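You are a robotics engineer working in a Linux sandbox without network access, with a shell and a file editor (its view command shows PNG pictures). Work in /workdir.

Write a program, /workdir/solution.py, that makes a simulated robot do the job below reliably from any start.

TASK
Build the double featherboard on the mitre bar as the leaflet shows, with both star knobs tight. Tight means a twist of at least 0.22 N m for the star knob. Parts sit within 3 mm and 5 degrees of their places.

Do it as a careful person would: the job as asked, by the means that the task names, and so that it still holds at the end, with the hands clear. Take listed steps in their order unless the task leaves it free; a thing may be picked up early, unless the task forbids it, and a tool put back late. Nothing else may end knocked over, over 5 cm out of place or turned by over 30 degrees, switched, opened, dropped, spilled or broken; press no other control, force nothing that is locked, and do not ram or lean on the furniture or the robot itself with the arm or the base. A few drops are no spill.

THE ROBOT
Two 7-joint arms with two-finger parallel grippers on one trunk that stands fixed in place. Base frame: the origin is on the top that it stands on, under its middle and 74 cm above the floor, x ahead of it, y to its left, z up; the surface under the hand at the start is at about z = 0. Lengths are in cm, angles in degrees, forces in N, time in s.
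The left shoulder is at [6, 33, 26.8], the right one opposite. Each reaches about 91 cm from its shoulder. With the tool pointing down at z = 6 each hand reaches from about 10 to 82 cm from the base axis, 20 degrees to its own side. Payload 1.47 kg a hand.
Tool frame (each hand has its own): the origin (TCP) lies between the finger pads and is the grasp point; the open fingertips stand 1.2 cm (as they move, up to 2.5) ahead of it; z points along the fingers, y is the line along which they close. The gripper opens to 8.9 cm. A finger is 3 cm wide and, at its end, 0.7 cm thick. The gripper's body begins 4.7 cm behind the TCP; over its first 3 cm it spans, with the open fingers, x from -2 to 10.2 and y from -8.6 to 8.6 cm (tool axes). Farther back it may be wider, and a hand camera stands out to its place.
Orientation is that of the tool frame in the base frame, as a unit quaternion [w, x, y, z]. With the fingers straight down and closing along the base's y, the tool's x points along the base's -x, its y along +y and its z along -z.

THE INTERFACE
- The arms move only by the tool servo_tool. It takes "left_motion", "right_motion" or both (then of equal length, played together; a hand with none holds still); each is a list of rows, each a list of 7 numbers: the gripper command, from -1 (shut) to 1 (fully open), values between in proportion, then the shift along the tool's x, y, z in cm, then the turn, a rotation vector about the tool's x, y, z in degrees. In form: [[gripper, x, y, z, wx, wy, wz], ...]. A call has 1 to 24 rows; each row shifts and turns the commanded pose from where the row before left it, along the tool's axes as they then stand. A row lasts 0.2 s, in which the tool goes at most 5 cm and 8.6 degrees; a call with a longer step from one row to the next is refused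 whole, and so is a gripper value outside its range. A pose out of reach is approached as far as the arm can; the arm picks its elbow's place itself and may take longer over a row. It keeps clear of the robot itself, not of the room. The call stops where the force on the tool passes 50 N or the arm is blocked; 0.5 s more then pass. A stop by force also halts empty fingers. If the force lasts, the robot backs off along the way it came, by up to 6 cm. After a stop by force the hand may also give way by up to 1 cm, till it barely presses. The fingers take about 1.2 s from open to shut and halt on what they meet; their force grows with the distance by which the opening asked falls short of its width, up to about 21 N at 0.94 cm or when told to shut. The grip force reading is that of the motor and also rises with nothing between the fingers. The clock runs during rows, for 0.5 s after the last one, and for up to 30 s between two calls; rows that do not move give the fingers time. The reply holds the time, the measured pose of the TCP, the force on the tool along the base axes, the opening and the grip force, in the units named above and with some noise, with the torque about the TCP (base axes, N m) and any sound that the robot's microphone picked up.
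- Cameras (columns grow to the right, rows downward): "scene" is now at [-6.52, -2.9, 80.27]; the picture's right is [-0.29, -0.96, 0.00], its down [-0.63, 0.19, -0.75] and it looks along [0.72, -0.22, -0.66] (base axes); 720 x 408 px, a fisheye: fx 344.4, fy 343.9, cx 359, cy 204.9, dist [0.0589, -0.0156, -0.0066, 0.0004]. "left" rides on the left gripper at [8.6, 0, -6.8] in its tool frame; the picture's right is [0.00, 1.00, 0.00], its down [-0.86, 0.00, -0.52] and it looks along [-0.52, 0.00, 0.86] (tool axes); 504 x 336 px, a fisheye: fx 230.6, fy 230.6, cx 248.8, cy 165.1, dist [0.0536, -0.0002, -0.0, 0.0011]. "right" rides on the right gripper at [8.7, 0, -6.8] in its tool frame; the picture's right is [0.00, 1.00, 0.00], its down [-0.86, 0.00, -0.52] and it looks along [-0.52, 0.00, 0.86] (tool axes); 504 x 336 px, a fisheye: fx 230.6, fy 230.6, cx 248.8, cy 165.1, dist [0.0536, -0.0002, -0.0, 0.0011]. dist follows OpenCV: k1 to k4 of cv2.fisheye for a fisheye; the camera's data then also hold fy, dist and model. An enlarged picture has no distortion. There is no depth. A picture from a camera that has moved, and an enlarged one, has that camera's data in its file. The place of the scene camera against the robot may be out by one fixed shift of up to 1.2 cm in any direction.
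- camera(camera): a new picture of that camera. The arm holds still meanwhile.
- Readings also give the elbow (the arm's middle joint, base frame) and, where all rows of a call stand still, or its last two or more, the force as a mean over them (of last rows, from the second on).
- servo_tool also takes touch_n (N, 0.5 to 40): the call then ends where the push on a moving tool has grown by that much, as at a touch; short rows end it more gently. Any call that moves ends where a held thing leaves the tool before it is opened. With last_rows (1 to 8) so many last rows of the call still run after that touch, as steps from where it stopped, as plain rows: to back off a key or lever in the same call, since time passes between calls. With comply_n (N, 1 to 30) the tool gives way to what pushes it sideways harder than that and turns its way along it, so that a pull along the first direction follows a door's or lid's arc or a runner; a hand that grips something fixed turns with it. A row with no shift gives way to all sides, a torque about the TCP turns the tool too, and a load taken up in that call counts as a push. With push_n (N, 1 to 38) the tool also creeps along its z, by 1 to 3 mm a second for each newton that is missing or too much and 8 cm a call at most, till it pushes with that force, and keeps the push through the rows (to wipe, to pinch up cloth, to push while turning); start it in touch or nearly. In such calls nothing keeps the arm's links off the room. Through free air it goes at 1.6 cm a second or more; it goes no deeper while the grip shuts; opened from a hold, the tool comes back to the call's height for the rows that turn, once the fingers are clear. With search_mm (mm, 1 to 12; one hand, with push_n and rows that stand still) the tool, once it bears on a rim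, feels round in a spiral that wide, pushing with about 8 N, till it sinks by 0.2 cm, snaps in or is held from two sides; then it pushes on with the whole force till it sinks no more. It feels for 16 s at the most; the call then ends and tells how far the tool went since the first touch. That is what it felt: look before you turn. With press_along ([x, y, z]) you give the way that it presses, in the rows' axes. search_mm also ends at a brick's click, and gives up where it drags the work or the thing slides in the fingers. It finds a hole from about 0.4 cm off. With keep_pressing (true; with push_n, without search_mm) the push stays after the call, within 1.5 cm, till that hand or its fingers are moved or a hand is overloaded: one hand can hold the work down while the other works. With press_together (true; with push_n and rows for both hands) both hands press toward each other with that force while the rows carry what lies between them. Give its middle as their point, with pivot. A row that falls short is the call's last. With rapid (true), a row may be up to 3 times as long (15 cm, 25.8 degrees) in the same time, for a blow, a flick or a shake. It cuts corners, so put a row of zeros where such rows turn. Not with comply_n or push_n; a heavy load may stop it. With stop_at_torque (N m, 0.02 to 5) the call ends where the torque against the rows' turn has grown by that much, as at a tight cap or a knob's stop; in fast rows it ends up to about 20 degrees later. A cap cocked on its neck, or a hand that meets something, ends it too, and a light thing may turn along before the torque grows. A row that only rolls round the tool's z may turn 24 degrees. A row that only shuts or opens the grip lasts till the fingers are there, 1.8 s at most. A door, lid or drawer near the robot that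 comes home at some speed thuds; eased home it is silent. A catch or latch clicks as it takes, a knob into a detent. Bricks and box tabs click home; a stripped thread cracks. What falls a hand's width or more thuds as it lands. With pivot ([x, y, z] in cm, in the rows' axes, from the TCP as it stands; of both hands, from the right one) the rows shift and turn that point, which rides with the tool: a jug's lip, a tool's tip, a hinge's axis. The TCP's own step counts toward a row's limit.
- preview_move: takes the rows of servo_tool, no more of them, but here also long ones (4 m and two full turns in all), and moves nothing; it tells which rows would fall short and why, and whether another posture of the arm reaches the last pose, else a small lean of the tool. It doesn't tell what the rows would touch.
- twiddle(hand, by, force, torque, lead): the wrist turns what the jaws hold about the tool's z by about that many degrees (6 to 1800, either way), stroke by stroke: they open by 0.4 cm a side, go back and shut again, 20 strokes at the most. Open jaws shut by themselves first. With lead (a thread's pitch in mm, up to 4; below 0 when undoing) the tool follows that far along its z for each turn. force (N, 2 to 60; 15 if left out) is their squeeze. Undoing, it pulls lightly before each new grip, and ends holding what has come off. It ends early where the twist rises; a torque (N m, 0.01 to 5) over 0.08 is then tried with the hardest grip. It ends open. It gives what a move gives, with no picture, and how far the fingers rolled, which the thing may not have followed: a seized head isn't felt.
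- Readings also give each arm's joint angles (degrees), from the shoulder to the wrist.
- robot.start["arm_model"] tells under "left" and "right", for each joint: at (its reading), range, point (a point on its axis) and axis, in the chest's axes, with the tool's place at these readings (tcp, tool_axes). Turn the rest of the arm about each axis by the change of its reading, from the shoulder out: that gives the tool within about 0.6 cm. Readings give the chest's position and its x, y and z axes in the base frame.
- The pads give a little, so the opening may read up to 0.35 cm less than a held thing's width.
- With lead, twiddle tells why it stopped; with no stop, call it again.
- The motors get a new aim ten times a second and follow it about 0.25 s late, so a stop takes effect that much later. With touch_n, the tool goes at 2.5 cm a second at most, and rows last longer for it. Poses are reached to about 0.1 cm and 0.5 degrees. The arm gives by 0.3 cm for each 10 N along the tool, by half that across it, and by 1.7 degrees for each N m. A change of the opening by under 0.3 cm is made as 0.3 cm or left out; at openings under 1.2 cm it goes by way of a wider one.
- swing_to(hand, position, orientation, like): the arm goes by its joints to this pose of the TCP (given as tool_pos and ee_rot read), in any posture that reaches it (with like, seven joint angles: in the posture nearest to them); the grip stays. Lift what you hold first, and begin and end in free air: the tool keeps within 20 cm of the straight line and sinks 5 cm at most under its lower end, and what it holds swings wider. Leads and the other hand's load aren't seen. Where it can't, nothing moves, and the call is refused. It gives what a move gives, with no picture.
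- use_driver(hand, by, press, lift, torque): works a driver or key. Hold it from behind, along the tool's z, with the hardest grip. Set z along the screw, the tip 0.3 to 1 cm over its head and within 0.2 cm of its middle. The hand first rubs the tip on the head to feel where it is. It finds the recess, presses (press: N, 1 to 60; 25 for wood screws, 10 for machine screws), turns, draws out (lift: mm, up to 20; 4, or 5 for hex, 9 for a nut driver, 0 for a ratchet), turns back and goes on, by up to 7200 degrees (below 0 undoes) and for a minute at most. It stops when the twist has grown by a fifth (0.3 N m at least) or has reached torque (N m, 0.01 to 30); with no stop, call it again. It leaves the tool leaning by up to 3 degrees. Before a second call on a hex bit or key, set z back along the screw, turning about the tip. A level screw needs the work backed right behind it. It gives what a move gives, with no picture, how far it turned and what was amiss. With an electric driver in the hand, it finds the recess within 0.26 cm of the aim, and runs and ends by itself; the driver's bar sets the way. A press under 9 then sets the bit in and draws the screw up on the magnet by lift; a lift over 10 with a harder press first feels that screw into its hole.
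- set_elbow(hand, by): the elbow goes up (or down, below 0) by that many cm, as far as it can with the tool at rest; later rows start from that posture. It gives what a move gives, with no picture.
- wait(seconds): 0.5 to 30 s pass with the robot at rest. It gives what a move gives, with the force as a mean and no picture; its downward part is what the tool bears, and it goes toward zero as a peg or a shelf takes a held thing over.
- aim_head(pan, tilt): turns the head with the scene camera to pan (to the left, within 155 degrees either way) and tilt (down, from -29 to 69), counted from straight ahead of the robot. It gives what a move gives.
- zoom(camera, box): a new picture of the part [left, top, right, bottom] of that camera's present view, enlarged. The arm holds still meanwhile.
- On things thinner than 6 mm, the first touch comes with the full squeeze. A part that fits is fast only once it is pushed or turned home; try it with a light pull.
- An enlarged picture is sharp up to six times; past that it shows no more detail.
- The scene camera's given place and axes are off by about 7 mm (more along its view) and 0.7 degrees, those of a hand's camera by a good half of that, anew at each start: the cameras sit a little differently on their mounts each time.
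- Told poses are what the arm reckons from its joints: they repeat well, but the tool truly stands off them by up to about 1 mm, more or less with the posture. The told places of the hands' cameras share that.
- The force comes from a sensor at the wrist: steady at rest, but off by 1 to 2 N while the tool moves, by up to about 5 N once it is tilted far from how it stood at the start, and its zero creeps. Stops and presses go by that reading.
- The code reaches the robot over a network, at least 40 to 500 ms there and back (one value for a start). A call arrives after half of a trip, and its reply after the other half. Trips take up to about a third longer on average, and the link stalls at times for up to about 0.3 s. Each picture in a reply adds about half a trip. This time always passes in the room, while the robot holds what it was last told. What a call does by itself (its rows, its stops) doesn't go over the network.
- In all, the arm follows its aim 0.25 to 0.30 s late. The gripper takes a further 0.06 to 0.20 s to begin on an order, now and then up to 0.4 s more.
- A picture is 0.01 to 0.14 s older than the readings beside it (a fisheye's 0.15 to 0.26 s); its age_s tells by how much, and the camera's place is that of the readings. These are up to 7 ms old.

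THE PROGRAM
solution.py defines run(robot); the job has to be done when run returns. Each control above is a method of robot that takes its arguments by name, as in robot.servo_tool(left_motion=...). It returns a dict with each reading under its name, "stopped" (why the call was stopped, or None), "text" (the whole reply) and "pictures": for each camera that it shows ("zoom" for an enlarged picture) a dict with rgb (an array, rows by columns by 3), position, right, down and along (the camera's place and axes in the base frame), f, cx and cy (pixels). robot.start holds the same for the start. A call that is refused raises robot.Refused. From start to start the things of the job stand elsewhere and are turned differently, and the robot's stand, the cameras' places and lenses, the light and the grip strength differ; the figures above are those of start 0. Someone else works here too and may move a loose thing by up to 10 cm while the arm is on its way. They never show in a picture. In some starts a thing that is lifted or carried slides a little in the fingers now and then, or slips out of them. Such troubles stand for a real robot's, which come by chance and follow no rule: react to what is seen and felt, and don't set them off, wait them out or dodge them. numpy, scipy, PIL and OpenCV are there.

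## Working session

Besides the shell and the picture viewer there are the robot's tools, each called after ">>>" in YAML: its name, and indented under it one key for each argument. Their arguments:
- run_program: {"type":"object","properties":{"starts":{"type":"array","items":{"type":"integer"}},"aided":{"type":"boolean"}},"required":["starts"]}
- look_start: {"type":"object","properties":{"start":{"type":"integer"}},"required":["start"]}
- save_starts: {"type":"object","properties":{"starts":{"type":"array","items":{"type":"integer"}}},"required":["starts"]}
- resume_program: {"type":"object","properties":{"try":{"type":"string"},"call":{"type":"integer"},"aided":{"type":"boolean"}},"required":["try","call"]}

Start 0 reads:
t: 0.0
left_tool_pos: [45.16, 41.51, 27.19]
left_ee_rot: [0.0, -0.001, 1.0, 0.0]
left_ft_force: [0.0, 0.0, 0.0]
left_wrist_torque: [0.0, 0.0, 0.0]
left_gripper_width: 8.87
left_finger_force: 0.0
left_joint angles: [-37.4, -16.0, 22.5, 124.8, 6.5, 70.1, 162.2]
left_elbow: [4.5, 29.31, 56.32]
right_tool_pos: [38.93, -3.93, 28.98]
right_ee_rot: [-0.002, 0.0, 1.0, 0.001]
right_ft_force: [0.0, 0.0, 0.0]
right_wrist_torque: [0.0, 0.0, 0.0]
right_gripper_width: 8.87
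right_finger_force: 0.1
right_joint angles: [37.0, -7.6, 4.1, 115.0, 0.7, 72.6, -139.1]
right_elbow: [6.81, -31.88, 56.5]
chest position: [-0.01, -0.0, 26.8]
chest axes: [[1.0, 0.0004, 0.0], [-0.0004, 1.0, 0.0], [0.0, 0.0, 1.0]]
head pan, tilt: [-17.0, 41.5]
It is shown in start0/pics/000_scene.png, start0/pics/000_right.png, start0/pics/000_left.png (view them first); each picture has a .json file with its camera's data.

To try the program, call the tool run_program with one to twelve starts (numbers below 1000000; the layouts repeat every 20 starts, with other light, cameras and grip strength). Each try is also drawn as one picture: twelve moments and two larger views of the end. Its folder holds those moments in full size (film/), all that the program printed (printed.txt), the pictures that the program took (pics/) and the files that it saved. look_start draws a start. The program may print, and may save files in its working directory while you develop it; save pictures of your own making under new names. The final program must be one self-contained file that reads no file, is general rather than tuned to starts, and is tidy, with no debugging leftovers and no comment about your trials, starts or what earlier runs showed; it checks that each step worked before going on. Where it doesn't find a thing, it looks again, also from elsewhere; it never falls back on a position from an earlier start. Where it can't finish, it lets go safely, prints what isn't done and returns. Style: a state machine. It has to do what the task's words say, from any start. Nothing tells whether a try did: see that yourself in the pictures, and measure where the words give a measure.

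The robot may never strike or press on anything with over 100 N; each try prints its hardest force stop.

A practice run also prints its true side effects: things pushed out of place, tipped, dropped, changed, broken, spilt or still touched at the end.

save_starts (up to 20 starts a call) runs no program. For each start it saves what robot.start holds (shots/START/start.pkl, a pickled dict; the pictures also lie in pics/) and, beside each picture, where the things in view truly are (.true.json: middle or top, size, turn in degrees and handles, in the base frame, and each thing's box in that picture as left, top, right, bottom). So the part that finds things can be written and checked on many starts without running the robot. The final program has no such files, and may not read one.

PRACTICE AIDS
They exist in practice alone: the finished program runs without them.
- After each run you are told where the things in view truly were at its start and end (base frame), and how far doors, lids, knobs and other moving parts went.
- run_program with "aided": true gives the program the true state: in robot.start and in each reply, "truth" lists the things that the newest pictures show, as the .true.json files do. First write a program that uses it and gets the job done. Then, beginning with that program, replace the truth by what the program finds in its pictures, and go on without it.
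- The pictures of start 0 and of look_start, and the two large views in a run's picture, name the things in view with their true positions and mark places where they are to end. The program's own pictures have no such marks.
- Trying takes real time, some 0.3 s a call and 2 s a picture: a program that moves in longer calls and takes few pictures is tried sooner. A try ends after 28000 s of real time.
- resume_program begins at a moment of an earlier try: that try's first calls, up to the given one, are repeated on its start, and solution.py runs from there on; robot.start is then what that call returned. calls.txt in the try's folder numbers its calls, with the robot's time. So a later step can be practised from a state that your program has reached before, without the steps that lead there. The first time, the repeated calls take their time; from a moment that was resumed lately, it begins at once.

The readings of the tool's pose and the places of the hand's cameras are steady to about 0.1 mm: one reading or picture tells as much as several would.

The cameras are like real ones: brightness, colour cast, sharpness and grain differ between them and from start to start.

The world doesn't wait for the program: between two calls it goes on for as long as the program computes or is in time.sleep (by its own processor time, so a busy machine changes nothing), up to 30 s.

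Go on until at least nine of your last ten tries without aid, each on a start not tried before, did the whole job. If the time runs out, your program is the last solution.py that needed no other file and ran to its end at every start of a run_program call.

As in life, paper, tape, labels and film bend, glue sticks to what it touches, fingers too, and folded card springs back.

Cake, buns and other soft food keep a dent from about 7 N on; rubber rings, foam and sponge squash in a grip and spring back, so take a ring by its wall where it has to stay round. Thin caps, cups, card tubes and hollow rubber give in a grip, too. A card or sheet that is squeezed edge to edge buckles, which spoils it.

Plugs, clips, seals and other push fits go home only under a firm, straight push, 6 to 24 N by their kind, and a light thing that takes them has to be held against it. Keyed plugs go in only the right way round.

```bash
cd /workdir; ls -laR . | head -50; cat start0/pics/*.json; nproc; free -g; python3 -c "import cv2, numpy, scipy; print(cv2.__version__, numpy.__version__, scipy.__version__)"
```

```text
.:
total 16
drwxr-xr-x  4 agent agent 4096 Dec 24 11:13 .
drwxr-xr-x 22 root  root  4096 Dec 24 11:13 ..
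drwxr-xr-x  2 agent agent 4096 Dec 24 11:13 pics
drwxr-xr-x  3 agent agent 4096 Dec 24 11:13 start0

./pics:
total 8
drwxr-xr-x 2 agent agent 4096 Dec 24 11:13 .
drwxr-xr-x 4 agent agent 4096 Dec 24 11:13 ..

./start0:
total 12
drwxr-xr-x 3 agent agent 4096 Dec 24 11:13 .
drwxr-xr-x 4 agent agent 4096 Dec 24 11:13 ..
drwxr-xr-x 2 agent agent 4096 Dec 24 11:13 pics

./start0/pics:
total 944
drwxr-xr-x 2 agent agent   4096 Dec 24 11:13 .
drwxr-xr-x 3 agent agent   4096 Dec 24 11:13 ..
-rw-r--r-- 1 agent agent    266 Jan  1  1970 000_left.json
-rw-r--r-- 1 agent agent 250400 Jan  1  1970 000_left.png
-rw-r--r-- 1 agent agent    265 Jan  1  1970 000_right.json
-rw-r--r-- 1 agent agent 254550 Jan  1  1970 000_right.png
-rw-r--r-- 1 agent agent    272 Jan  1  1970 000_scene.json
-rw-r--r-- 1 agent agent 433149 Jan  1  1970 000_scene.png
{"position": [36.46, 41.4, 34.01], "right": [-0.0009, 1.0, -0.001], "down": [0.8563, 0.0013, 0.5165], "along": [0.5165, -0.0004, -0.8563], "f": 230.6, "cx": 248.8, "cy": 165.1, "fy": 230.6, "dist": [0.0536, -0.0002, -0.0, 0.0011], "model": "fisheye", "age_s": 0.167}{"position": [30.2, -3.94, 35.85], "right": [0.0007, 1.0, 0.0014], "down": [0.8574, -0.0013, 0.5147], "along": [0.5147, 0.0008, -0.8574], "f": 230.6, "cx": 248.8, "cy": 165.1, "fy": 230.6, "dist": [0.0536, -0.0002, -0.0, 0.0011], "model": "fisheye", "age_s": 0.191}{"position": [-6.52, -2.9, 80.27], "right": [-0.2919, -0.9565, 0.0], "down": [-0.6337, 0.1934, -0.7491], "along": [0.7164, -0.2186, -0.6625], "f": 344.4, "cx": 359.0, "cy": 204.9, "fy": 343.9, "dist": [0.0589, -0.0156, -0.0066, 0.0004], "model": "fisheye", "age_s": 0.218}2
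               total        used        free      shared  buff/cache   available
Mem:               3           0           3           0           0           3
Swap:              0           0           0
4.12.0 2.3.5 1.16.1
```

View /workdir/start0/pics/000_scene.png

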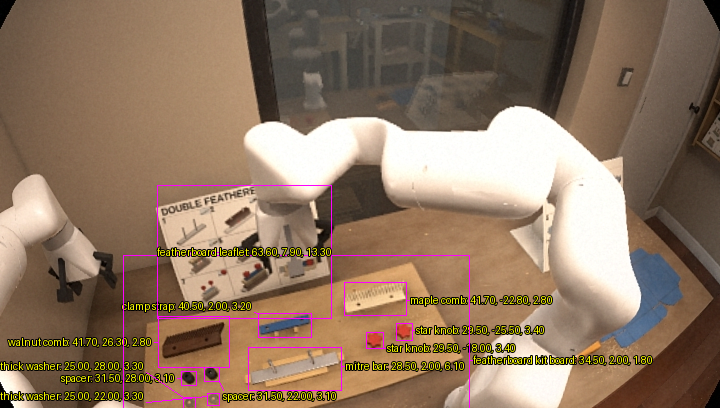

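View /workdir/start0/pics/000_right.png

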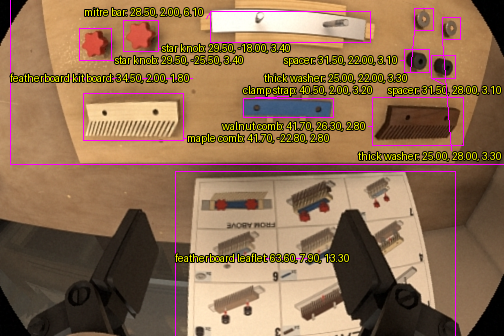

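View /workdir/start0/pics/000_left.png

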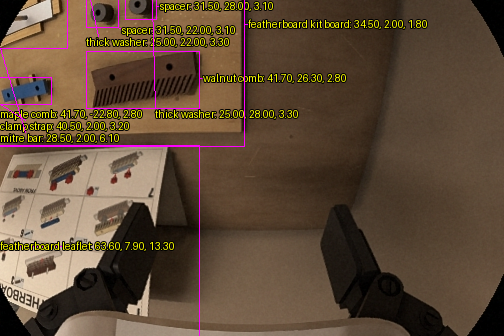

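>>> save_starts:
  starts: [0,1,2,3,4,5,6,7,8,9,10,11,12,13,14,15,16,17,18,19]

```text
shots/0: start.pkl, pics/000_scene.true.json, pics/000_right.true.json, pics/000_left.true.json
shots/1: start.pkl, pics/000_scene.true.json, pics/000_right.true.json, pics/000_left.true.json
shots/2: start.pkl, pics/000_scene.true.json, pics/000_right.true.json, pics/000_left.true.json
shots/3: start.pkl, pics/000_scene.true.json, pics/000_right.true.json, pics/000_left.true.json
shots/4: start.pkl, pics/000_scene.true.json, pics/000_right.true.json, pics/000_left.true.json
shots/5: start.pkl, pics/000_scene.true.json, pics/000_right.true.json, pics/000_left.true.json
shots/6: start.pkl, pics/000_scene.true.json, pics/000_right.true.json, pics/000_left.true.json
shots/7: start.pkl, pics/000_scene.true.json, pics/000_right.true.json, pics/000_left.true.json
shots/8: start.pkl, pics/000_scene.true.json, pics/000_right.true.json, pics/000_left.true.json
shots/9: start.pkl, pics/000_scene.true.json, pics/000_right.true.json, pics/000_left.true.json
shots/10: start.pkl, pics/000_scene.true.json, pics/000_right.true.json, pics/000_left.true.json
shots/11: start.pkl, pics/000_scene.true.json, pics/000_right.true.json, pics/000_left.true.json
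shots/12: start.pkl, pics/000_scene.true.json, pics/000_right.true.json, pics/000_left.true.json
shots/13: start.pkl, pics/000_scene.true.json, pics/000_right.true.json, pics/000_left.true.json
shots/14: start.pkl, pics/000_scene.true.json, pics/000_right.true.json, pics/000_left.true.json
shots/15: start.pkl, pics/000_scene.true.json, pics/000_right.true.json, pics/000_left.true.json
shots/16: start.pkl, pics/000_scene.true.json, pics/000_right.true.json, pics/000_left.true.json
shots/17: start.pkl, pics/000_scene.true.json, pics/000_right.true.json, pics/000_left.true.json
shots/18: start.pkl, pics/000_scene.true.json, pics/000_right.true.json, pics/000_left.true.json
shots/19: start.pkl, pics/000_scene.true.json, pics/000_right.true.json, pics/000_left.true.json
```

>>> look_start:
  start: 1

```text
t: 0.0
left_tool_pos: [35.07, 17.3, 34.97]
left_ee_rot: [0.0, 0.0, 1.0, -0.001]
left_ft_force: [0.0, 0.0, 0.0]
left_wrist_torque: [0.0, 0.0, 0.0]
left_gripper_width: 8.89
left_finger_force: 0.0
left_joint angles: [62.4, -32.3, -24.6, 123.3, -12.8, 86.6, -138.0]
left_elbow: [2.5, 44.3, 54.08]
right_tool_pos: [37.91, -9.57, 34.17]
right_ee_rot: [0.0, -0.001, 1.0, 0.0]
right_ft_force: [0.0, 0.0, 0.0]
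right_wrist_torque: [0.0, 0.0, 0.0]
right_gripper_width: 8.89
right_finger_force: 0.0
right_joint angles: [48.1, -16.4, -10.1, 114.8, -2.8, 81.3, -141.2]
right_elbow: [4.48, -36.09, 56.39]
chest position: [0.0, -0.01, 26.81]
chest axes: [[1.0, 0.0004, 0.0], [-0.0004, 1.0, 0.0], [0.0, 0.0, 1.0]]
head pan, tilt: [10.9, 64.5]
pictures: runs/002_start1/pics/000_scene.png, runs/002_start1/pics/000_right.png, runs/002_start1/pics/000_left.png
```

```bash
cd /workdir; cat shots/0/pics/000_scene.true.json; echo; python3 -c "
import pickle
d=pickle.load(open('shots/0/start.pkl','rb'))
for k,v in d.items():
    if k=='pictures':
        for c,p in v.items(): print(c,{kk:(vv if kk!='rgb' else vv.shape) for kk,vv in p.items()})
    else: print(k,repr(v))
"
```

```text
{"time_s": 0.0, "things": [{"name": "walnut comb", "centre": [41.7, 26.3, 2.8], "size": [17.6, 5.6, 1.6], "yaw": -86.0, "tilt": 0, "foot_top_z": [2.0, 3.6], "box": [158, 316, 229, 367]}, {"name": "maple comb", "centre": [41.7, -22.8, 2.8], "size": [17.6, 5.6, 1.6], "yaw": -93.0, "tilt": 0, "foot_top_z": [2.0, 3.6], "box": [344, 282, 406, 315]}, {"name": "clamp strap", "centre": [40.5, 2.0, 3.2], "size": [13.0, 2.4, 0.8], "yaw": -90.0, "tilt": 0, "foot_top_z": [2.8, 3.6], "box": [258, 313, 311, 337]}, {"name": "spacer", "centre": [31.5, 22.0, 3.1], "size": [2.6, 2.6, 2.2], "yaw": -90.0, "tilt": 0, "foot_top_z": [2.0, 4.2], "box": [204, 367, 219, 381]}, {"name": "thick washer", "centre": [25.0, 22.0, 3.3], "size": [2.4, 2.4, 0.3], "yaw": -90.0, "tilt": 0, "foot_top_z": [3.2, 3.5], "box": [207, 393, 219, 405]}, {"name": "spacer", "centre": [31.5, 28.0, 3.1], "size": [2.6, 2.6, 2.2], "yaw": -90.0, "tilt": 0, "foot_top_z": [2.0, 4.2], "box": [181, 371, 196, 385]}, {"name": "thick washer", "centre": [25.0, 28.0, 3.3], "size":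 [2.4, 2.4, 0.3], "yaw": -90.0, "tilt": 0, "foot_top_z": [3.2, 3.5], "box": [183, 397, 195, 408]}, {"name": "star knob", "centre": [29.5, -18.0, 3.4], "size": [4.0, 3.5, 2.8], "yaw": -90.0, "tilt": 0, "foot_top_z": [2.0, 4.8], "box": [366, 332, 383, 348]}, {"name": "star knob", "centre": [29.5, -25.5, 3.4], "size": [4.0, 3.5, 2.8], "yaw": -90.0, "tilt": 0, "foot_top_z": [2.0, 4.8], "box": [396, 323, 412, 340]}, {"name": "mitre bar", "centre": [28.5, 2.0, 6.1], "size": [21.0, 3.0, 8.2], "yaw": -90.0, "tilt": 0, "foot_top_z": [2.0, 10.2], "box": [248, 347, 341, 390]}, {"name": "featherboard kit board", "centre": [34.5, 2.0, 1.8], "size": [78.0, 32.0, 3.6], "yaw": -90.0, "tilt": 0, "foot_top_z": [0.0, 3.6], "box": [123, 255, 469, 450]}, {"name": "featherboard leaflet", "centre": [63.6, 7.9, 13.3], "size": [42.0, 19.3, 26.5], "yaw": -88.0, "tilt": 0, "foot_top_z": [0.0, 26.5], "box": [157, 185, 331, 318]}]}
stopped None
text 't: 0.0\nleft_tool_pos: [45.16, 41.51, 27.19]\nleft_ee_rot: [0.0, -0.001, 1.0, 0.0]\nleft_ft_force: [0.0, 0.0, 0.0]\nleft_wrist_torque: [0.0, 0.0, 0.0]\nleft_gripper_width: 8.87\nleft_finger_force: 0.0\nleft_joint angles: [-37.4, -16.0, 22.5, 124.8, 6.5, 70.1, 162.2]\nleft_elbow: [4.5, 29.31, 56.32]\nright_tool_pos: [38.93, -3.93, 28.98]\nright_ee_rot: [-0.002, 0.0, 1.0, 0.001]\nright_ft_force: [0.0, 0.0, 0.0]\nright_wrist_torque: [0.0, 0.0, 0.0]\nright_gripper_width: 8.87\nright_finger_force: 0.1\nright_joint angles: [37.0, -7.6, 4.1, 115.0, 0.7, 72.6, -139.1]\nright_elbow: [6.81, -31.88, 56.5]\nchest position: [-0.01, -0.0, 26.8]\nchest axes: [[1.0, 0.0004, 0.0], [-0.0004, 1.0, 0.0], [0.0, 0.0, 1.0]]\nhead pan, tilt: [-17.0, 41.5]'
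t 0.0
left_tool_pos [45.16, 41.51, 27.19]
left_ee_rot [0.0, -0.001, 1.0, 0.0]
left_ft_force [0.0, 0.0, 0.0]
left_wrist_torque [0.0, 0.0, 0.0]
left_gripper_width 8.87
left_finger_force 0.0
left_joint angles [-37.4, -16.0, 22.5, 124.8, 6.5, 70.1, 162.2]
left_elbow [4.5, 29.31, 56.32]
right_tool_pos [38.93, -3.93, 28.98]
right_ee_rot [-0.002, 0.0, 1.0, 0.001]
right_ft_force [0.0, 0.0, 0.0]
right_wrist_torque [0.0, 0.0, 0.0]
right_gripper_width 8.87
right_finger_force 0.1
right_joint angles [37.0, -7.6, 4.1, 115.0, 0.7, 72.6, -139.1]
right_elbow [6.81, -31.88, 56.5]
chest position [-0.01, -0.0, 26.8]
chest axes [[1.0, 0.0004, 0.0], [-0.0004, 1.0, 0.0], [0.0, 0.0, 1.0]]
head pan, tilt [-17.0, 41.5]
scene {'position': array([-6.52, -2.9 , 80.27]), 'right': array([-0.2919, -0.9565,  0.    ]), 'down': array([-0.6337,  0.1934, -0.7491]), 'along': array([ 0.7164, -0.2186, -0.6625]), 'f': 344.4, 'cx': 359.0, 'cy': 204.9, 'fy': 343.9, 'dist': array([ 0.0589, -0.0156, -0.0066,  0.0004]), 'model': 'fisheye', 'age_s': 0.218, 'rgb': (408, 720, 3)}
right {'position': array([30.2 , -3.94, 35.85]), 'right': array([7.0e-04, 1.0e+00, 1.4e-03]), 'down': array([ 0.8574, -0.0013,  0.5147]), 'along': array([ 5.147e-01,  8.000e-04, -8.574e-01]), 'f': 230.6, 'cx': 248.8, 'cy': 165.1, 'fy': 230.6, 'dist': array([ 0.0536, -0.0002, -0.    ,  0.0011]), 'model': 'fisheye', 'age_s': 0.191, 'rgb': (336, 504, 3)}
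left {'position': array([36.46, 41.4 , 34.01]), 'right': array([-9.e-04,  1.e+00, -1.e-03]), 'down': array([0.8563, 0.0013, 0.5165]), 'along': array([ 5.165e-01, -4.000e-04, -8.563e-01]), 'f': 230.6, 'cx': 248.8, 'cy': 165.1, 'fy': 230.6, 'dist': array([ 0.0536, -0.0002, -0.    ,  0.0011]), 'model': 'fisheye', 'age_s': 0.167, 'rgb': (336, 504, 3)}
arm_model {'left': {'at': [-37.39, -15.96, 22.54, 124.83, 6.46, 70.11, 162.21], 'range': [[-175.0, 175.0], [-116.0, 118.0], [-175.0, 175.0], [-3.0, 181.0], [-175.0, 175.0], [-95.0, 178.0], [-175.0, 175.0]], 'point': [[6.0, 33.0, 0.0], [6.0, 33.0, 0.0], [-0.4, 28.11, 28.17], [4.53, 29.34, 29.51], [37.94, 39.18, 25.08], [37.94, 39.18, 25.08], [45.17, 41.51, 15.37]], 'axis': [[0.0, 0.0, -1.0], [-0.6073, 0.7945, 0.0], [0.2184, 0.1669, -0.9615], [-0.2681, 0.9576, 0.1054], [-0.8949, -0.2881, 0.3408], [-0.3066, 0.9519, -0.0004], [0.0005, 0.0006, 1.0]], 'slides': [False, False, False, False, False, False, False], 'tcp': [45.16, 41.5, 0.39], 'tool_axes': [[-1.0, -0.0011, 0.0005], [-0.0011, 1.0, -0.0006], [-0.0005, -0.0006, -1.0]]}, 'right': {'at': [36.95, -7.63, 4.12, 115.05, 0.73, 72.63, -139.14], 'range': [[-175.0, 175.0], [-116.0, 118.0], [-175.0, 175.0], [-3.0, 181.0], [-175.0, 175.0], [-95.0, 178.0], [-175.0, 175.0]], 'point': [[6.0, -33.0, 0.0], [6.0, -33.0, 0.0], [2.89, -35.34, 29.04], [6.81, -31.92, 29.74], [33.23, -8.96, 26.87], [33.23, -8.96, 26.87], [38.96, -3.98, 17.16]], 'axis': [[0.0, 0.0, 1.0], [-0.6012, 0.7991, 0.0], [-0.1061, -0.0798, 0.9912], [-0.6565, 0.7542, -0.0095], [0.7215, 0.6242, -0.2997], [-0.6537, 0.7568, 0.0027], [-0.0026, 0.0013, -1.0]], 'slides': [False, False, False, False, False, False, False], 'tcp': [38.92, -3.96, 2.18], 'tool_axes': [[-1.0, 0.0007, 0.0026], [0.0007, 1.0, 0.0013], [-0.0026, 0.0013, -1.0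]]}}
```

View /workdir/runs/002_start1/pics/000_scene.png

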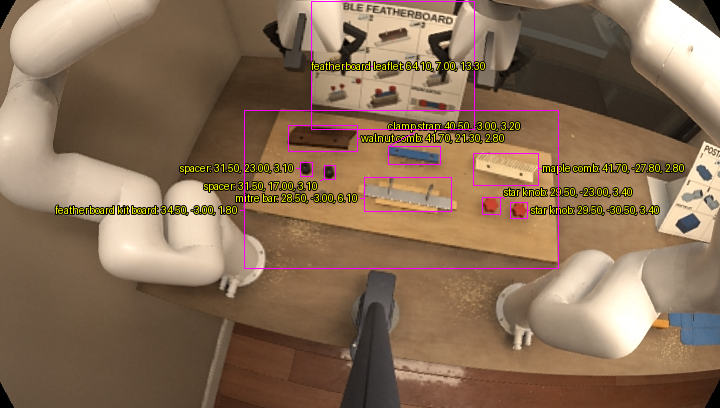

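```bash
cd /workdir; python3 -c "
import json,pickle
for s in range(20):
    seen={}
    for c in ['scene','left','right']:
        d=json.load(open(f'shots/{s}/pics/000_{c}.true.json'))
        for t in d['things']:
            seen[(t['name'],tuple(t['centre']))]=t
    st=pickle.load(open(f'shots/{s}/start.pkl','rb'))
    print('---',s,st['left_tool_pos'],st['right_tool_pos'],st['text'].split('\n')[-1], st['chest position'] if 'chest position' in st else '')
    print('; '.join(f\"{k[0]} {t['centre']} {t['yaw']}\" + (f\" {t['size']}\" if 'comb' in k[0] or 'bar' in k[0] else '') for k,t in sorted(seen.items())))
"
python3 -c "
from PIL import Image
W=Image.new('RGB',(720*3,408*4))
for s in range(12):
    W.paste(Image.open(f'/workdir/shots/{s}/pics/000_scene.png'),((s%3)*720,(s//3)*408))
W.save('/workdir/pics/scenes.png')
"
```

```text
--- 0 [45.16, 41.51, 27.19] [38.93, -3.93, 28.98] head pan, tilt: [-17.0, 41.5] [-0.01, -0.0, 26.8]
clamp strap [40.5, 2.0, 3.2] -90.0; featherboard kit board [34.5, 2.0, 1.8] -90.0; featherboard leaflet [63.6, 7.9, 13.3] -88.0; maple comb [41.7, -22.8, 2.8] -93.0 [17.6, 5.6, 1.6]; mitre bar [28.5, 2.0, 6.1] -90.0 [21.0, 3.0, 8.2]; spacer [31.5, 22.0, 3.1] -90.0; spacer [31.5, 28.0, 3.1] -90.0; star knob [29.5, -25.5, 3.4] -90.0; star knob [29.5, -18.0, 3.4] -90.0; thick washer [25.0, 22.0, 3.3] -90.0; thick washer [25.0, 28.0, 3.3] -90.0; walnut comb [41.7, 26.3, 2.8] -86.0 [17.6, 5.6, 1.6]
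--- 1 [35.07, 17.3, 34.97] [37.91, -9.57, 34.17] head pan, tilt: [10.9, 64.5] [0.0, -0.01, 26.81]
clamp strap [40.5, -3.0, 3.2] -90.0; featherboard kit board [34.5, -3.0, 1.8] -90.0; featherboard leaflet [64.1, 7.0, 13.3] -91.0; maple comb [41.7, -27.8, 2.8] -93.0 [17.6, 5.6, 1.6]; mitre bar [28.5, -3.0, 6.1] -90.0 [21.0, 3.0, 8.2]; spacer [31.5, 17.0, 3.1] -90.0; spacer [31.5, 23.0, 3.1] -90.0; star knob [29.5, -30.5, 3.4] -90.0; star knob [29.5, -23.0, 3.4] -90.0; thick washer [25.0, 17.0, 3.3] -90.0; thick washer [25.0, 23.0, 3.3] -90.0; walnut comb [41.7, 21.3, 2.8] -86.0 [17.6, 5.6, 1.6]
--- 2 [33.05, 21.04, 35.16] [38.25, -8.55, 32.69] head pan, tilt: [-29.8, 49.2] [-0.0, -0.01, 26.8]
clamp strap [40.5, -3.0, 3.2] -90.0; featherboard kit board [34.5, -3.0, 1.8] -90.0; featherboard leaflet [62.9, -11.4, 13.3] -91.0; maple comb [41.7, -27.9, 2.8] -93.0 [17.6, 5.6, 1.6]; mitre bar [28.5, -3.0, 6.1] -90.0 [21.0, 3.0, 8.2]; spacer [31.5, 17.0, 3.1] -90.0; spacer [31.5, 23.0, 3.1] -90.0; star knob [29.5, -30.5, 3.4] -90.0; star knob [29.5, -23.0, 3.4] -90.0; thick washer [25.0, 17.0, 3.3] -90.0; thick washer [25.0, 23.0, 3.3] -90.0; walnut comb [41.8, 21.3, 2.8] -86.0 [17.6, 5.6, 1.6]
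--- 3 [42.08, 48.31, 31.51] [46.22, -3.16, 31.39] head pan, tilt: [-23.0, 66.3] [0.01, 0.01, 26.81]
clamp strap [40.5, 7.0, 3.2] -90.0; featherboard kit board [34.5, 7.0, 1.8] -90.0; featherboard leaflet [62.8, 8.5, 13.3] -90.0; maple comb [41.7, -17.9, 2.8] -93.0 [17.6, 5.6, 1.6]; mitre bar [28.5, 7.0, 6.1] -90.0 [21.0, 3.0, 8.2]; spacer [31.5, 27.0, 3.1] -90.0; spacer [31.5, 33.0, 3.1] -90.0; star knob [29.5, -20.5, 3.4] -90.0; star knob [29.5, -13.0, 3.4] -90.0; thick washer [25.0, 27.0, 3.3] -90.0; thick washer [25.0, 33.0, 3.3] -90.0; walnut comb [41.8, 31.3, 2.8] -86.0 [17.6, 5.6, 1.6]
--- 4 [41.35, 20.73, 26.18] [43.65, -15.49, 29.2] head pan, tilt: [-13.8, 59.2] [0.02, 0.01, 26.8]
clamp strap [40.5, -3.0, 3.2] -90.0; featherboard kit board [34.5, -3.0, 1.8] -90.0; featherboard leaflet [62.9, -2.6, 13.3] -91.0; maple comb [41.7, -27.8, 2.8] -93.0 [17.6, 5.6, 1.6]; mitre bar [28.5, -3.0, 6.1] -90.0 [21.0, 3.0, 8.2]; spacer [31.5, 17.0, 3.1] -90.0; spacer [31.5, 23.0, 3.1] -90.0; star knob [29.5, -30.5, 3.4] -90.0; star knob [29.5, -23.0, 3.4] -90.0; thick washer [25.0, 17.0, 3.3] -90.0; thick washer [25.0, 23.0, 3.3] -90.0; walnut comb [41.7, 21.3, 2.8] -86.0 [17.6, 5.6, 1.6]
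--- 5 [36.14, 28.94, 31.24] [46.13, -2.42, 31.06] head pan, tilt: [16.6, 68.8] [-0.0, -0.02, 26.79]
clamp strap [40.5, 2.0, 3.2] -90.0; featherboard kit board [34.5, 2.0, 1.8] -90.0; featherboard leaflet [63.5, 0.5, 13.3] -92.0; maple comb [41.7, -22.9, 2.8] -93.0 [17.6, 5.6, 1.6]; mitre bar [28.5, 2.0, 6.1] -90.0 [21.0, 3.0, 8.2]; spacer [31.5, 22.0, 3.1] -90.0; spacer [31.5, 28.0, 3.1] -90.0; star knob [29.5, -25.5, 3.4] -90.0; star knob [29.5, -18.0, 3.4] -90.0; thick washer [25.0, 22.0, 3.3] -90.0; thick washer [25.0, 28.0, 3.3] -90.0; walnut comb [41.8, 26.3, 2.8] -86.0 [17.6, 5.6, 1.6]
--- 6 [39.8, 23.67, 31.53] [38.44, -7.34, 31.96] head pan, tilt: [0.2, 56.5] [-0.02, -0.0, 26.79]
clamp strap [40.5, -3.0, 3.2] -90.0; featherboard kit board [34.5, -3.0, 1.8] -90.0; featherboard leaflet [63.3, 4.0, 13.3] -93.0; maple comb [41.7, -27.8, 2.8] -93.0 [17.6, 5.6, 1.6]; mitre bar [28.5, -3.0, 6.1] -90.0 [21.0, 3.0, 8.2]; spacer [31.5, 17.0, 3.1] -90.0; spacer [31.5, 23.0, 3.1] -90.0; star knob [29.5, -30.5, 3.4] -90.0; star knob [29.5, -23.0, 3.4] -90.0; thick washer [25.0, 17.0, 3.3] -90.0; thick washer [25.0, 23.0, 3.3] -90.0; walnut comb [41.7, 21.3, 2.8] -86.0 [17.6, 5.6, 1.6]
--- 7 [40.15, 22.99, 29.51] [38.26, -8.33, 36.81] head pan, tilt: [15.7, 57.6] [-0.01, 0.01, 26.8]
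clamp strap [40.5, -3.0, 3.2] -90.0; featherboard kit board [34.5, -3.0, 1.8] -90.0; featherboard leaflet [64.0, -2.1, 13.3] -91.0; maple comb [41.7, -27.9, 2.8] -93.0 [17.6, 5.6, 1.6]; mitre bar [28.5, -3.0, 6.1] -90.0 [21.0, 3.0, 8.2]; spacer [31.5, 17.0, 3.1] -90.0; spacer [31.5, 23.0, 3.1] -90.0; star knob [29.5, -30.5, 3.4] -90.0; star knob [29.5, -23.0, 3.4] -90.0; thick washer [25.0, 17.0, 3.3] -90.0; thick washer [25.0, 23.0, 3.3] -90.0; walnut comb [41.8, 21.3, 2.8] -86.0 [17.6, 5.6, 1.6]
--- 8 [43.97, 14.52, 28.23] [43.74, -15.1, 29.25] head pan, tilt: [-4.9, 50.8] [-0.01, 0.01, 26.79]
clamp strap [40.5, -8.0, 3.2] -90.0; featherboard kit board [34.5, -8.0, 1.8] -90.0; featherboard leaflet [63.1, -6.7, 13.3] -86.0; maple comb [41.7, -32.8, 2.8] -93.0 [17.6, 5.6, 1.6]; mitre bar [28.5, -8.0, 6.1] -90.0 [21.0, 3.0, 8.2]; spacer [31.5, 12.0, 3.1] -90.0; spacer [31.5, 18.0, 3.1] -90.0; star knob [29.5, -35.5, 3.4] -90.0; star knob [29.5, -28.0, 3.4] -90.0; thick washer [25.0, 12.0, 3.3] -90.0; thick washer [25.0, 18.0, 3.3] -90.0; walnut comb [41.7, 16.3, 2.8] -86.0 [17.6, 5.6, 1.6]
--- 9 [41.58, 20.34, 29.13] [44.61, -12.57, 26.87] head pan, tilt: [-30.7, 53.1] [-0.0, -0.0, 26.8]
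clamp strap [40.5, -3.0, 3.2] -90.0; featherboard kit board [34.5, -3.0, 1.8] -90.0; featherboard leaflet [63.6, -2.5, 13.3] -89.0; maple comb [41.7, -27.9, 2.8] -93.0 [17.6, 5.6, 1.6]; mitre bar [28.5, -3.0, 6.1] -90.0 [21.0, 3.0, 8.2]; spacer [31.5, 17.0, 3.1] -90.0; spacer [31.5, 23.0, 3.1] -90.0; star knob [29.5, -30.5, 3.4] -90.0; star knob [29.5, -23.0, 3.4] -90.0; thick washer [25.0, 17.0, 3.3] -90.0; thick washer [25.0, 23.0, 3.3] -90.0; walnut comb [41.8, 21.3, 2.8] -86.0 [17.6, 5.6, 1.6]
--- 10 [41.08, 21.45, 28.57] [37.81, -10.25, 29.66] head pan, tilt: [5.4, 66.3] [-0.02, -0.0, 26.79]
clamp strap [40.5, -3.0, 3.2] -90.0; featherboard kit board [34.5, -3.0, 1.8] -90.0; featherboard leaflet [64.2, -2.8, 13.3] -90.0; maple comb [41.7, -27.8, 2.8] -93.0 [17.6, 5.6, 1.6]; mitre bar [28.5, -3.0, 6.1] -90.0 [21.0, 3.0, 8.2]; spacer [31.5, 17.0, 3.1] -90.0; spacer [31.5, 23.0, 3.1] -90.0; star knob [29.5, -30.5, 3.4] -90.0; star knob [29.5, -23.0, 3.4] -90.0; thick washer [25.0, 17.0, 3.3] -90.0; thick washer [25.0, 23.0, 3.3] -90.0; walnut comb [41.7, 21.3, 2.8] -86.0 [17.6, 5.6, 1.6]
--- 11 [45.71, 29.13, 31.65] [37.28, -11.97, 32.56] head pan, tilt: [-8.1, 61.9] [-0.01, 0.01, 26.8]
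clamp strap [40.5, -3.0, 3.2] -90.0; featherboard kit board [34.5, -3.0, 1.8] -90.0; featherboard leaflet [63.3, -0.6, 13.3] -91.0; maple comb [41.7, -27.8, 2.8] -93.0 [17.6, 5.6, 1.6]; mitre bar [28.5, -3.0, 6.1] -90.0 [21.0, 3.0, 8.2]; spacer [31.5, 17.0, 3.1] -90.0; spacer [31.5, 23.0, 3.1] -90.0; star knob [29.5, -30.5, 3.4] -90.0; star knob [29.5, -23.0, 3.4] -90.0; thick washer [25.0, 17.0, 3.3] -90.0; thick washer [25.0, 23.0, 3.3] -90.0; walnut comb [41.7, 21.3, 2.8] -86.0 [17.6, 5.6, 1.6]
--- 12 [33.82, 19.71, 34.39] [37.61, -10.71, 34.06] head pan, tilt: [-7.4, 53.4] [-0.0, -0.01, 26.8]
clamp strap [40.5, -3.0, 3.2] -90.0; featherboard kit board [34.5, -3.0, 1.8] -90.0; featherboard leaflet [63.6, -6.7, 13.3] -89.0; maple comb [41.7, -27.9, 2.8] -93.0 [17.6, 5.6, 1.6]; mitre bar [28.5, -3.0, 6.1] -90.0 [21.0, 3.0, 8.2]; spacer [31.5, 17.0, 3.1] -90.0; spacer [31.5, 23.0, 3.1] -90.0; star knob [29.5, -30.5, 3.4] -90.0; star knob [29.5, -23.0, 3.4] -90.0; thick washer [25.0, 17.0, 3.3] -90.0; thick washer [25.0, 23.0, 3.3] -90.0; walnut comb [41.8, 21.3, 2.8] -86.0 [17.6, 5.6, 1.6]
--- 13 [45.3, 26.07, 29.5] [44.23, -13.64, 26.0] head pan, tilt: [-9.6, 68.8] [0.0, 0.03, 26.79]
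clamp strap [40.5, -3.0, 3.2] -90.0; featherboard kit board [34.5, -3.0, 1.8] -90.0; featherboard leaflet [62.8, -4.6, 13.3] -91.0; maple comb [41.7, -27.9, 2.8] -93.0 [17.6, 5.6, 1.6]; mitre bar [28.5, -3.0, 6.1] -90.0 [21.0, 3.0, 8.2]; spacer [31.5, 17.0, 3.1] -90.0; spacer [31.5, 23.0, 3.1] -90.0; star knob [29.5, -30.5, 3.4] -90.0; star knob [29.5, -23.0, 3.4] -90.0; thick washer [25.0, 17.0, 3.3] -90.0; thick washer [25.0, 23.0, 3.3] -90.0; walnut comb [41.8, 21.3, 2.8] -86.0 [17.6, 5.6, 1.6]
--- 14 [38.04, 9.14, 32.28] [39.78, -23.74, 26.6] head pan, tilt: [-30.1, 51.4] [0.0, 0.01, 26.8]
clamp strap [40.5, -13.0, 3.2] -90.0; featherboard kit board [34.5, -13.0, 1.8] -90.0; featherboard leaflet [63.4, -14.9, 13.3] -92.0; maple comb [41.7, -37.8, 2.8] -93.0 [17.6, 5.6, 1.6]; mitre bar [28.5, -13.0, 6.1] -90.0 [21.0, 3.0, 8.2]; spacer [31.5, 7.0, 3.1] -90.0; spacer [31.5, 13.0, 3.1] -90.0; star knob [29.5, -40.5, 3.4] -90.0; star knob [29.5, -33.0, 3.4] -90.0; thick washer [25.0, 7.0, 3.3] -90.0; thick washer [25.0, 13.0, 3.3] -90.0; walnut comb [41.7, 11.3, 2.8] -86.0 [17.6, 5.6, 1.6]
--- 15 [39.9, 23.49, 30.17] [37.62, -10.72, 36.67] head pan, tilt: [-23.5, 64.3] [0.0, -0.0, 26.8]
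clamp strap [40.5, -3.0, 3.2] -90.0; featherboard kit board [34.5, -3.0, 1.8] -90.0; featherboard leaflet [63.7, -4.5, 13.3] -91.0; maple comb [41.7, -27.9, 2.8] -93.0 [17.6, 5.6, 1.6]; mitre bar [28.5, -3.0, 6.1] -90.0 [21.0, 3.0, 8.2]; spacer [31.5, 17.0, 3.1] -90.0; spacer [31.5, 23.0, 3.1] -90.0; star knob [29.5, -30.5, 3.4] -90.0; star knob [29.5, -23.0, 3.4] -90.0; thick washer [25.0, 17.0, 3.3] -90.0; thick washer [25.0, 23.0, 3.3] -90.0; walnut comb [41.8, 21.3, 2.8] -86.0 [17.6, 5.6, 1.6]
--- 16 [37.61, 10.88, 35.2] [40.13, -23.03, 26.12] head pan, tilt: [-29.3, 68.8] [-0.03, 0.01, 26.8]
clamp strap [40.5, -8.0, 3.2] -90.0; featherboard kit board [34.5, -8.0, 1.8] -90.0; featherboard leaflet [63.1, -10.7, 13.3] -92.0; maple comb [41.7, -32.8, 2.8] -93.0 [17.6, 5.6, 1.6]; mitre bar [28.5, -8.0, 6.1] -90.0 [21.0, 3.0, 8.2]; spacer [31.5, 12.0, 3.1] -90.0; spacer [31.5, 18.0, 3.1] -90.0; star knob [29.5, -35.5, 3.4] -90.0; star knob [29.5, -28.0, 3.4] -90.0; thick washer [25.0, 12.0, 3.3] -90.0; thick washer [25.0, 18.0, 3.3] -90.0; walnut comb [41.7, 16.3, 2.8] -86.0 [17.6, 5.6, 1.6]
--- 17 [38.74, 25.35, 28.46] [37.18, -12.29, 35.69] head pan, tilt: [17.8, 42.1] [-0.01, -0.01, 26.81]
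clamp strap [40.5, -3.0, 3.2] -90.0; featherboard kit board [34.5, -3.0, 1.8] -90.0; featherboard leaflet [64.1, -9.7, 13.3] -90.0; maple comb [41.7, -27.8, 2.8] -93.0 [17.6, 5.6, 1.6]; mitre bar [28.5, -3.0, 6.1] -90.0 [21.0, 3.0, 8.2]; spacer [31.5, 17.0, 3.1] -90.0; spacer [31.5, 23.0, 3.1] -90.0; star knob [29.5, -30.5, 3.4] -90.0; star knob [29.5, -23.0, 3.4] -90.0; thick washer [25.0, 17.0, 3.3] -90.0; thick washer [25.0, 23.0, 3.3] -90.0; walnut comb [41.7, 21.3, 2.8] -86.0 [17.6, 5.6, 1.6]
--- 18 [40.12, 23.03, 30.09] [44.11, -13.9, 26.55] head pan, tilt: [-19.7, 68.8] [-0.02, -0.0, 26.81]
clamp strap [40.5, -3.0, 3.2] -90.0; featherboard kit board [34.5, -3.0, 1.8] -90.0; featherboard leaflet [63.2, -4.9, 13.3] -92.0; maple comb [41.7, -27.8, 2.8] -93.0 [17.6, 5.6, 1.6]; mitre bar [28.5, -3.0, 6.1] -90.0 [21.0, 3.0, 8.2]; spacer [31.5, 17.0, 3.1] -90.0; spacer [31.5, 23.0, 3.1] -90.0; star knob [29.5, -30.5, 3.4] -90.0; star knob [29.5, -23.0, 3.4] -90.0; thick washer [25.0, 17.0, 3.3] -90.0; thick washer [25.0, 23.0, 3.3] -90.0; walnut comb [41.7, 21.3, 2.8] -86.0 [17.6, 5.6, 1.6]
--- 19 [38.98, 24.91, 30.34] [44.12, -14.03, 28.0] head pan, tilt: [6.0, 48.5] [-0.0, -0.0, 26.8]
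clamp strap [40.5, -3.0, 3.2] -90.0; featherboard kit board [34.5, -3.0, 1.8] -90.0; featherboard leaflet [62.9, -8.2, 13.3] -93.0; maple comb [41.7, -27.8, 2.8] -93.0 [17.6, 5.6, 1.6]; mitre bar [28.5, -3.0, 6.1] -90.0 [21.0, 3.0, 8.2]; spacer [31.5, 17.0, 3.1] -90.0; spacer [31.5, 23.0, 3.1] -90.0; star knob [29.5, -30.5, 3.4] -90.0; star knob [29.5, -23.0, 3.4] -90.0; thick washer [25.0, 17.0, 3.3] -90.0; thick washer [25.0, 23.0, 3.3] -90.0; walnut comb [41.7, 21.3, 2.8] -86.0 [17.6, 5.6, 1.6]
```

View /workdir/pics/scenes.png

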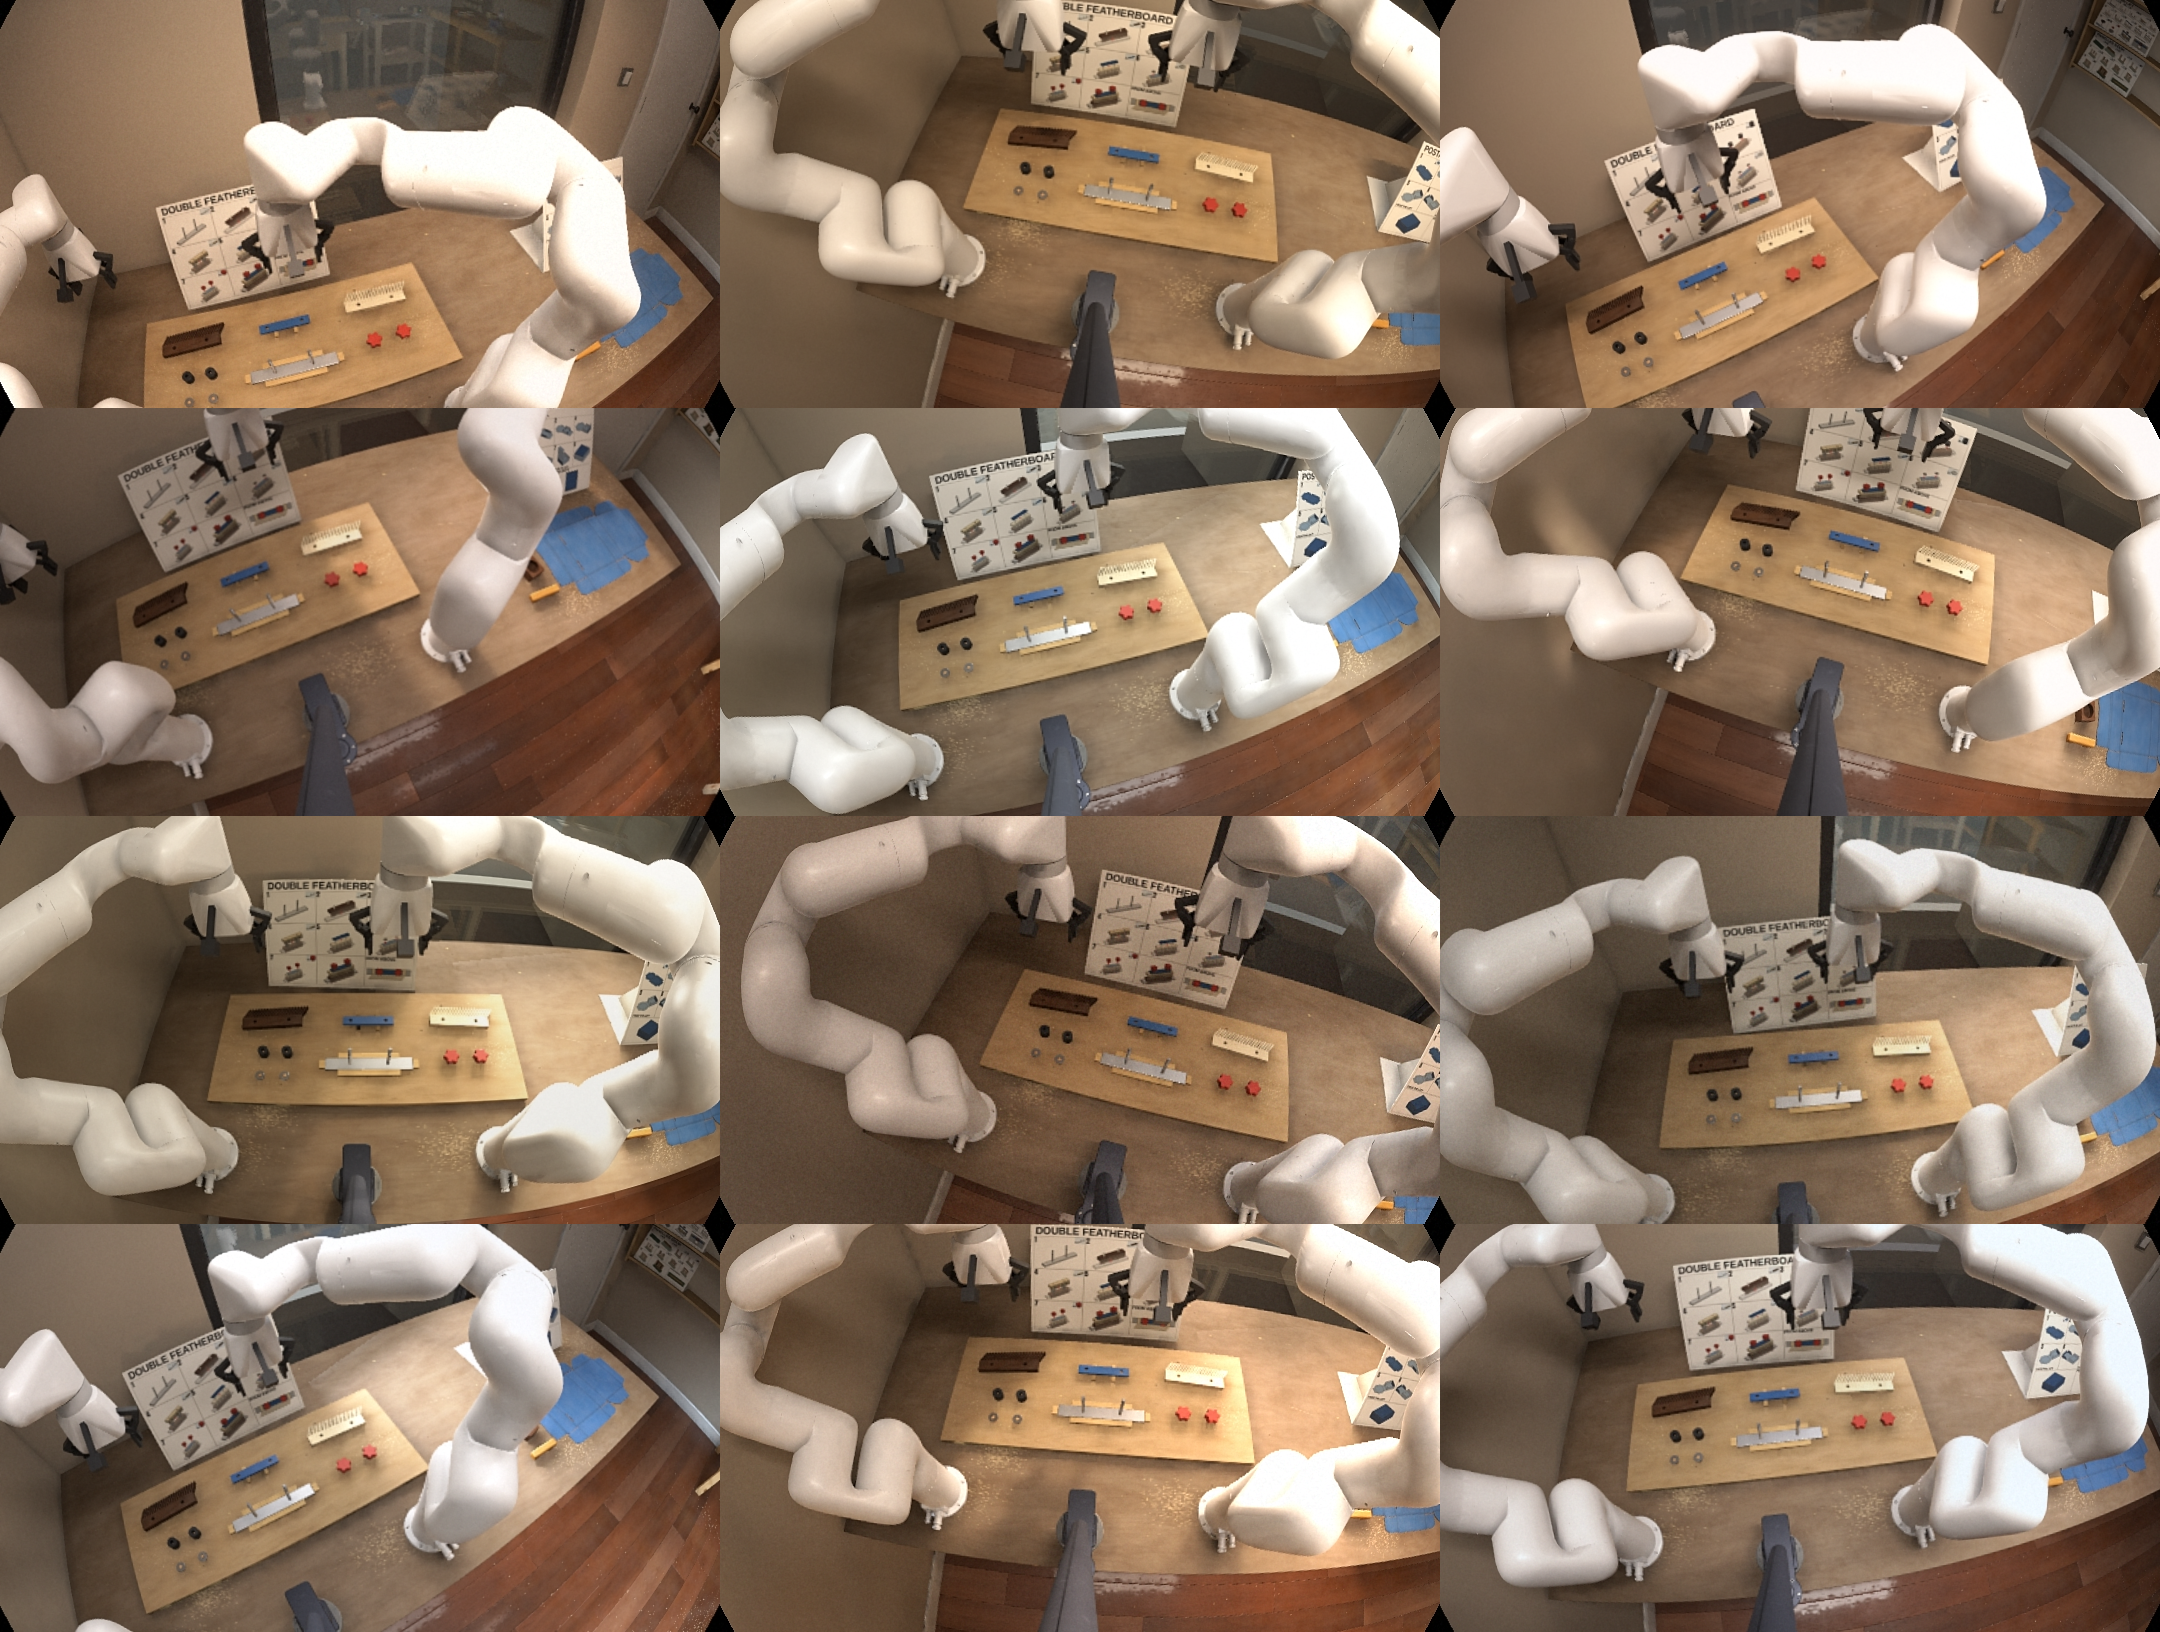

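```bash
mkdir -p /workdir/dev && cd /workdir && cat > dev/lib0.py <<'EOF'
import numpy as np, cv2, pickle
from scipy.spatial.transform import Rotation as Rot
from PIL import Image

def quat_R(q): return Rot.from_quat([q[1],q[2],q[3],q[0]]).as_matrix()
DOWN=np.diag([-1.,1,-1])
def down(yaw=0,pitch=0):
    # pitch>0 : camera swings to look more straight down
    return Rot.from_euler('z',yaw,degrees=True).as_matrix()@DOWN@Rot.from_euler('y',pitch,degrees=True).as_matrix()
class Bot:
    def __init__(s,robot):
        s.r=robot; s.last=robot.start; s.grip={'left':1.,'right':1.}
    def pose(s,h): return np.array(s.last[h+'_tool_pos'],float),quat_R(s.last[h+'_ee_rot'])
    def call(s,name,**k):
        r=getattr(s.r,name)(**k)
        if 'left_tool_pos' in r: s.last=r
        if r.get('stopped'): print('STOP',name,r['stopped'])
        return r
    def rows(s,h,p,R,step=4.,turn=8.,grip=None,p0=None,R0=None):
        if p0 is None: p0,R0=s.pose(h)
        g=s.grip[h] if grip is None else grip
        rv=Rot.from_matrix(R0.T@R).as_rotvec(degrees=True)
        n=int(max(1,np.ceil(np.linalg.norm(p-p0)/step),np.ceil(np.linalg.norm(rv)/turn)))
        out=[];Rc=R0
        for i in range(n):
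            d=Rc.T@((p-p0)/n)
            out.append([g,*map(float,d),*map(float,rv/n)])
            Rc=Rc@Rot.from_rotvec(rv/n,degrees=True).as_matrix()
        return out
    def move(s,h,p,R=None,step=4.,grip=None,**k):
        p=np.array(p,float)
        if R is None: R=s.pose(h)[1]
        if grip is not None: s.grip[h]=grip
        rows=s.rows(h,p,R,step)
        for i in range(0,len(rows),24):
            r=s.call('servo_tool',**{h+'_motion':rows[i:i+24]},**k)
            if r['stopped']: break
        return r
EOF
cat dev/lib0.py > solution.py; cat >> solution.py <<'EOF'
def run(robot):
    b=Bot(robot)
    r=b.move('right',[35,-35,30],down())
    print(r['text']); print(r.keys(), r['pictures'].keys())
    b.move('left',[35,40,30],down())
    r=b.call('aim_head',pan=8,tilt=45)
    print(r['text'])
    r=robot.camera(camera='scene')
    print(r['text'], r.keys())
    r=robot.zoom(camera='scene',box=[270,130,450,270])
    print(r['text'], {k:(v if k!='rgb' else v.shape) for k,v in r['pictures']['zoom'].items()})
    b.move('right',[45,8,25],down(0,-25))
    robot.camera(camera='right')
    r=robot.zoom(camera='right',box=[100,20,400,220])
    print(r['text'], {k:(v if k!='rgb' else v.shape) for k,v in r['pictures']['zoom'].items()})
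    b.move('right',[30,2,18],down())
    robot.camera(camera='right')
    b.move('right',[42,2,10],down())
    robot.camera(camera='right')
    b.move('right',[42,-22.8,10],down())
    robot.camera(camera='right')
    b.move('right',[31,-22,10],down())
    robot.camera(camera='right')
    b.move('left',[42,26,10],down())
    robot.camera(camera='left')
    b.move('left',[29,25,10],down())
    robot.camera(camera='left')
EOF
```

```text
(no output)
```

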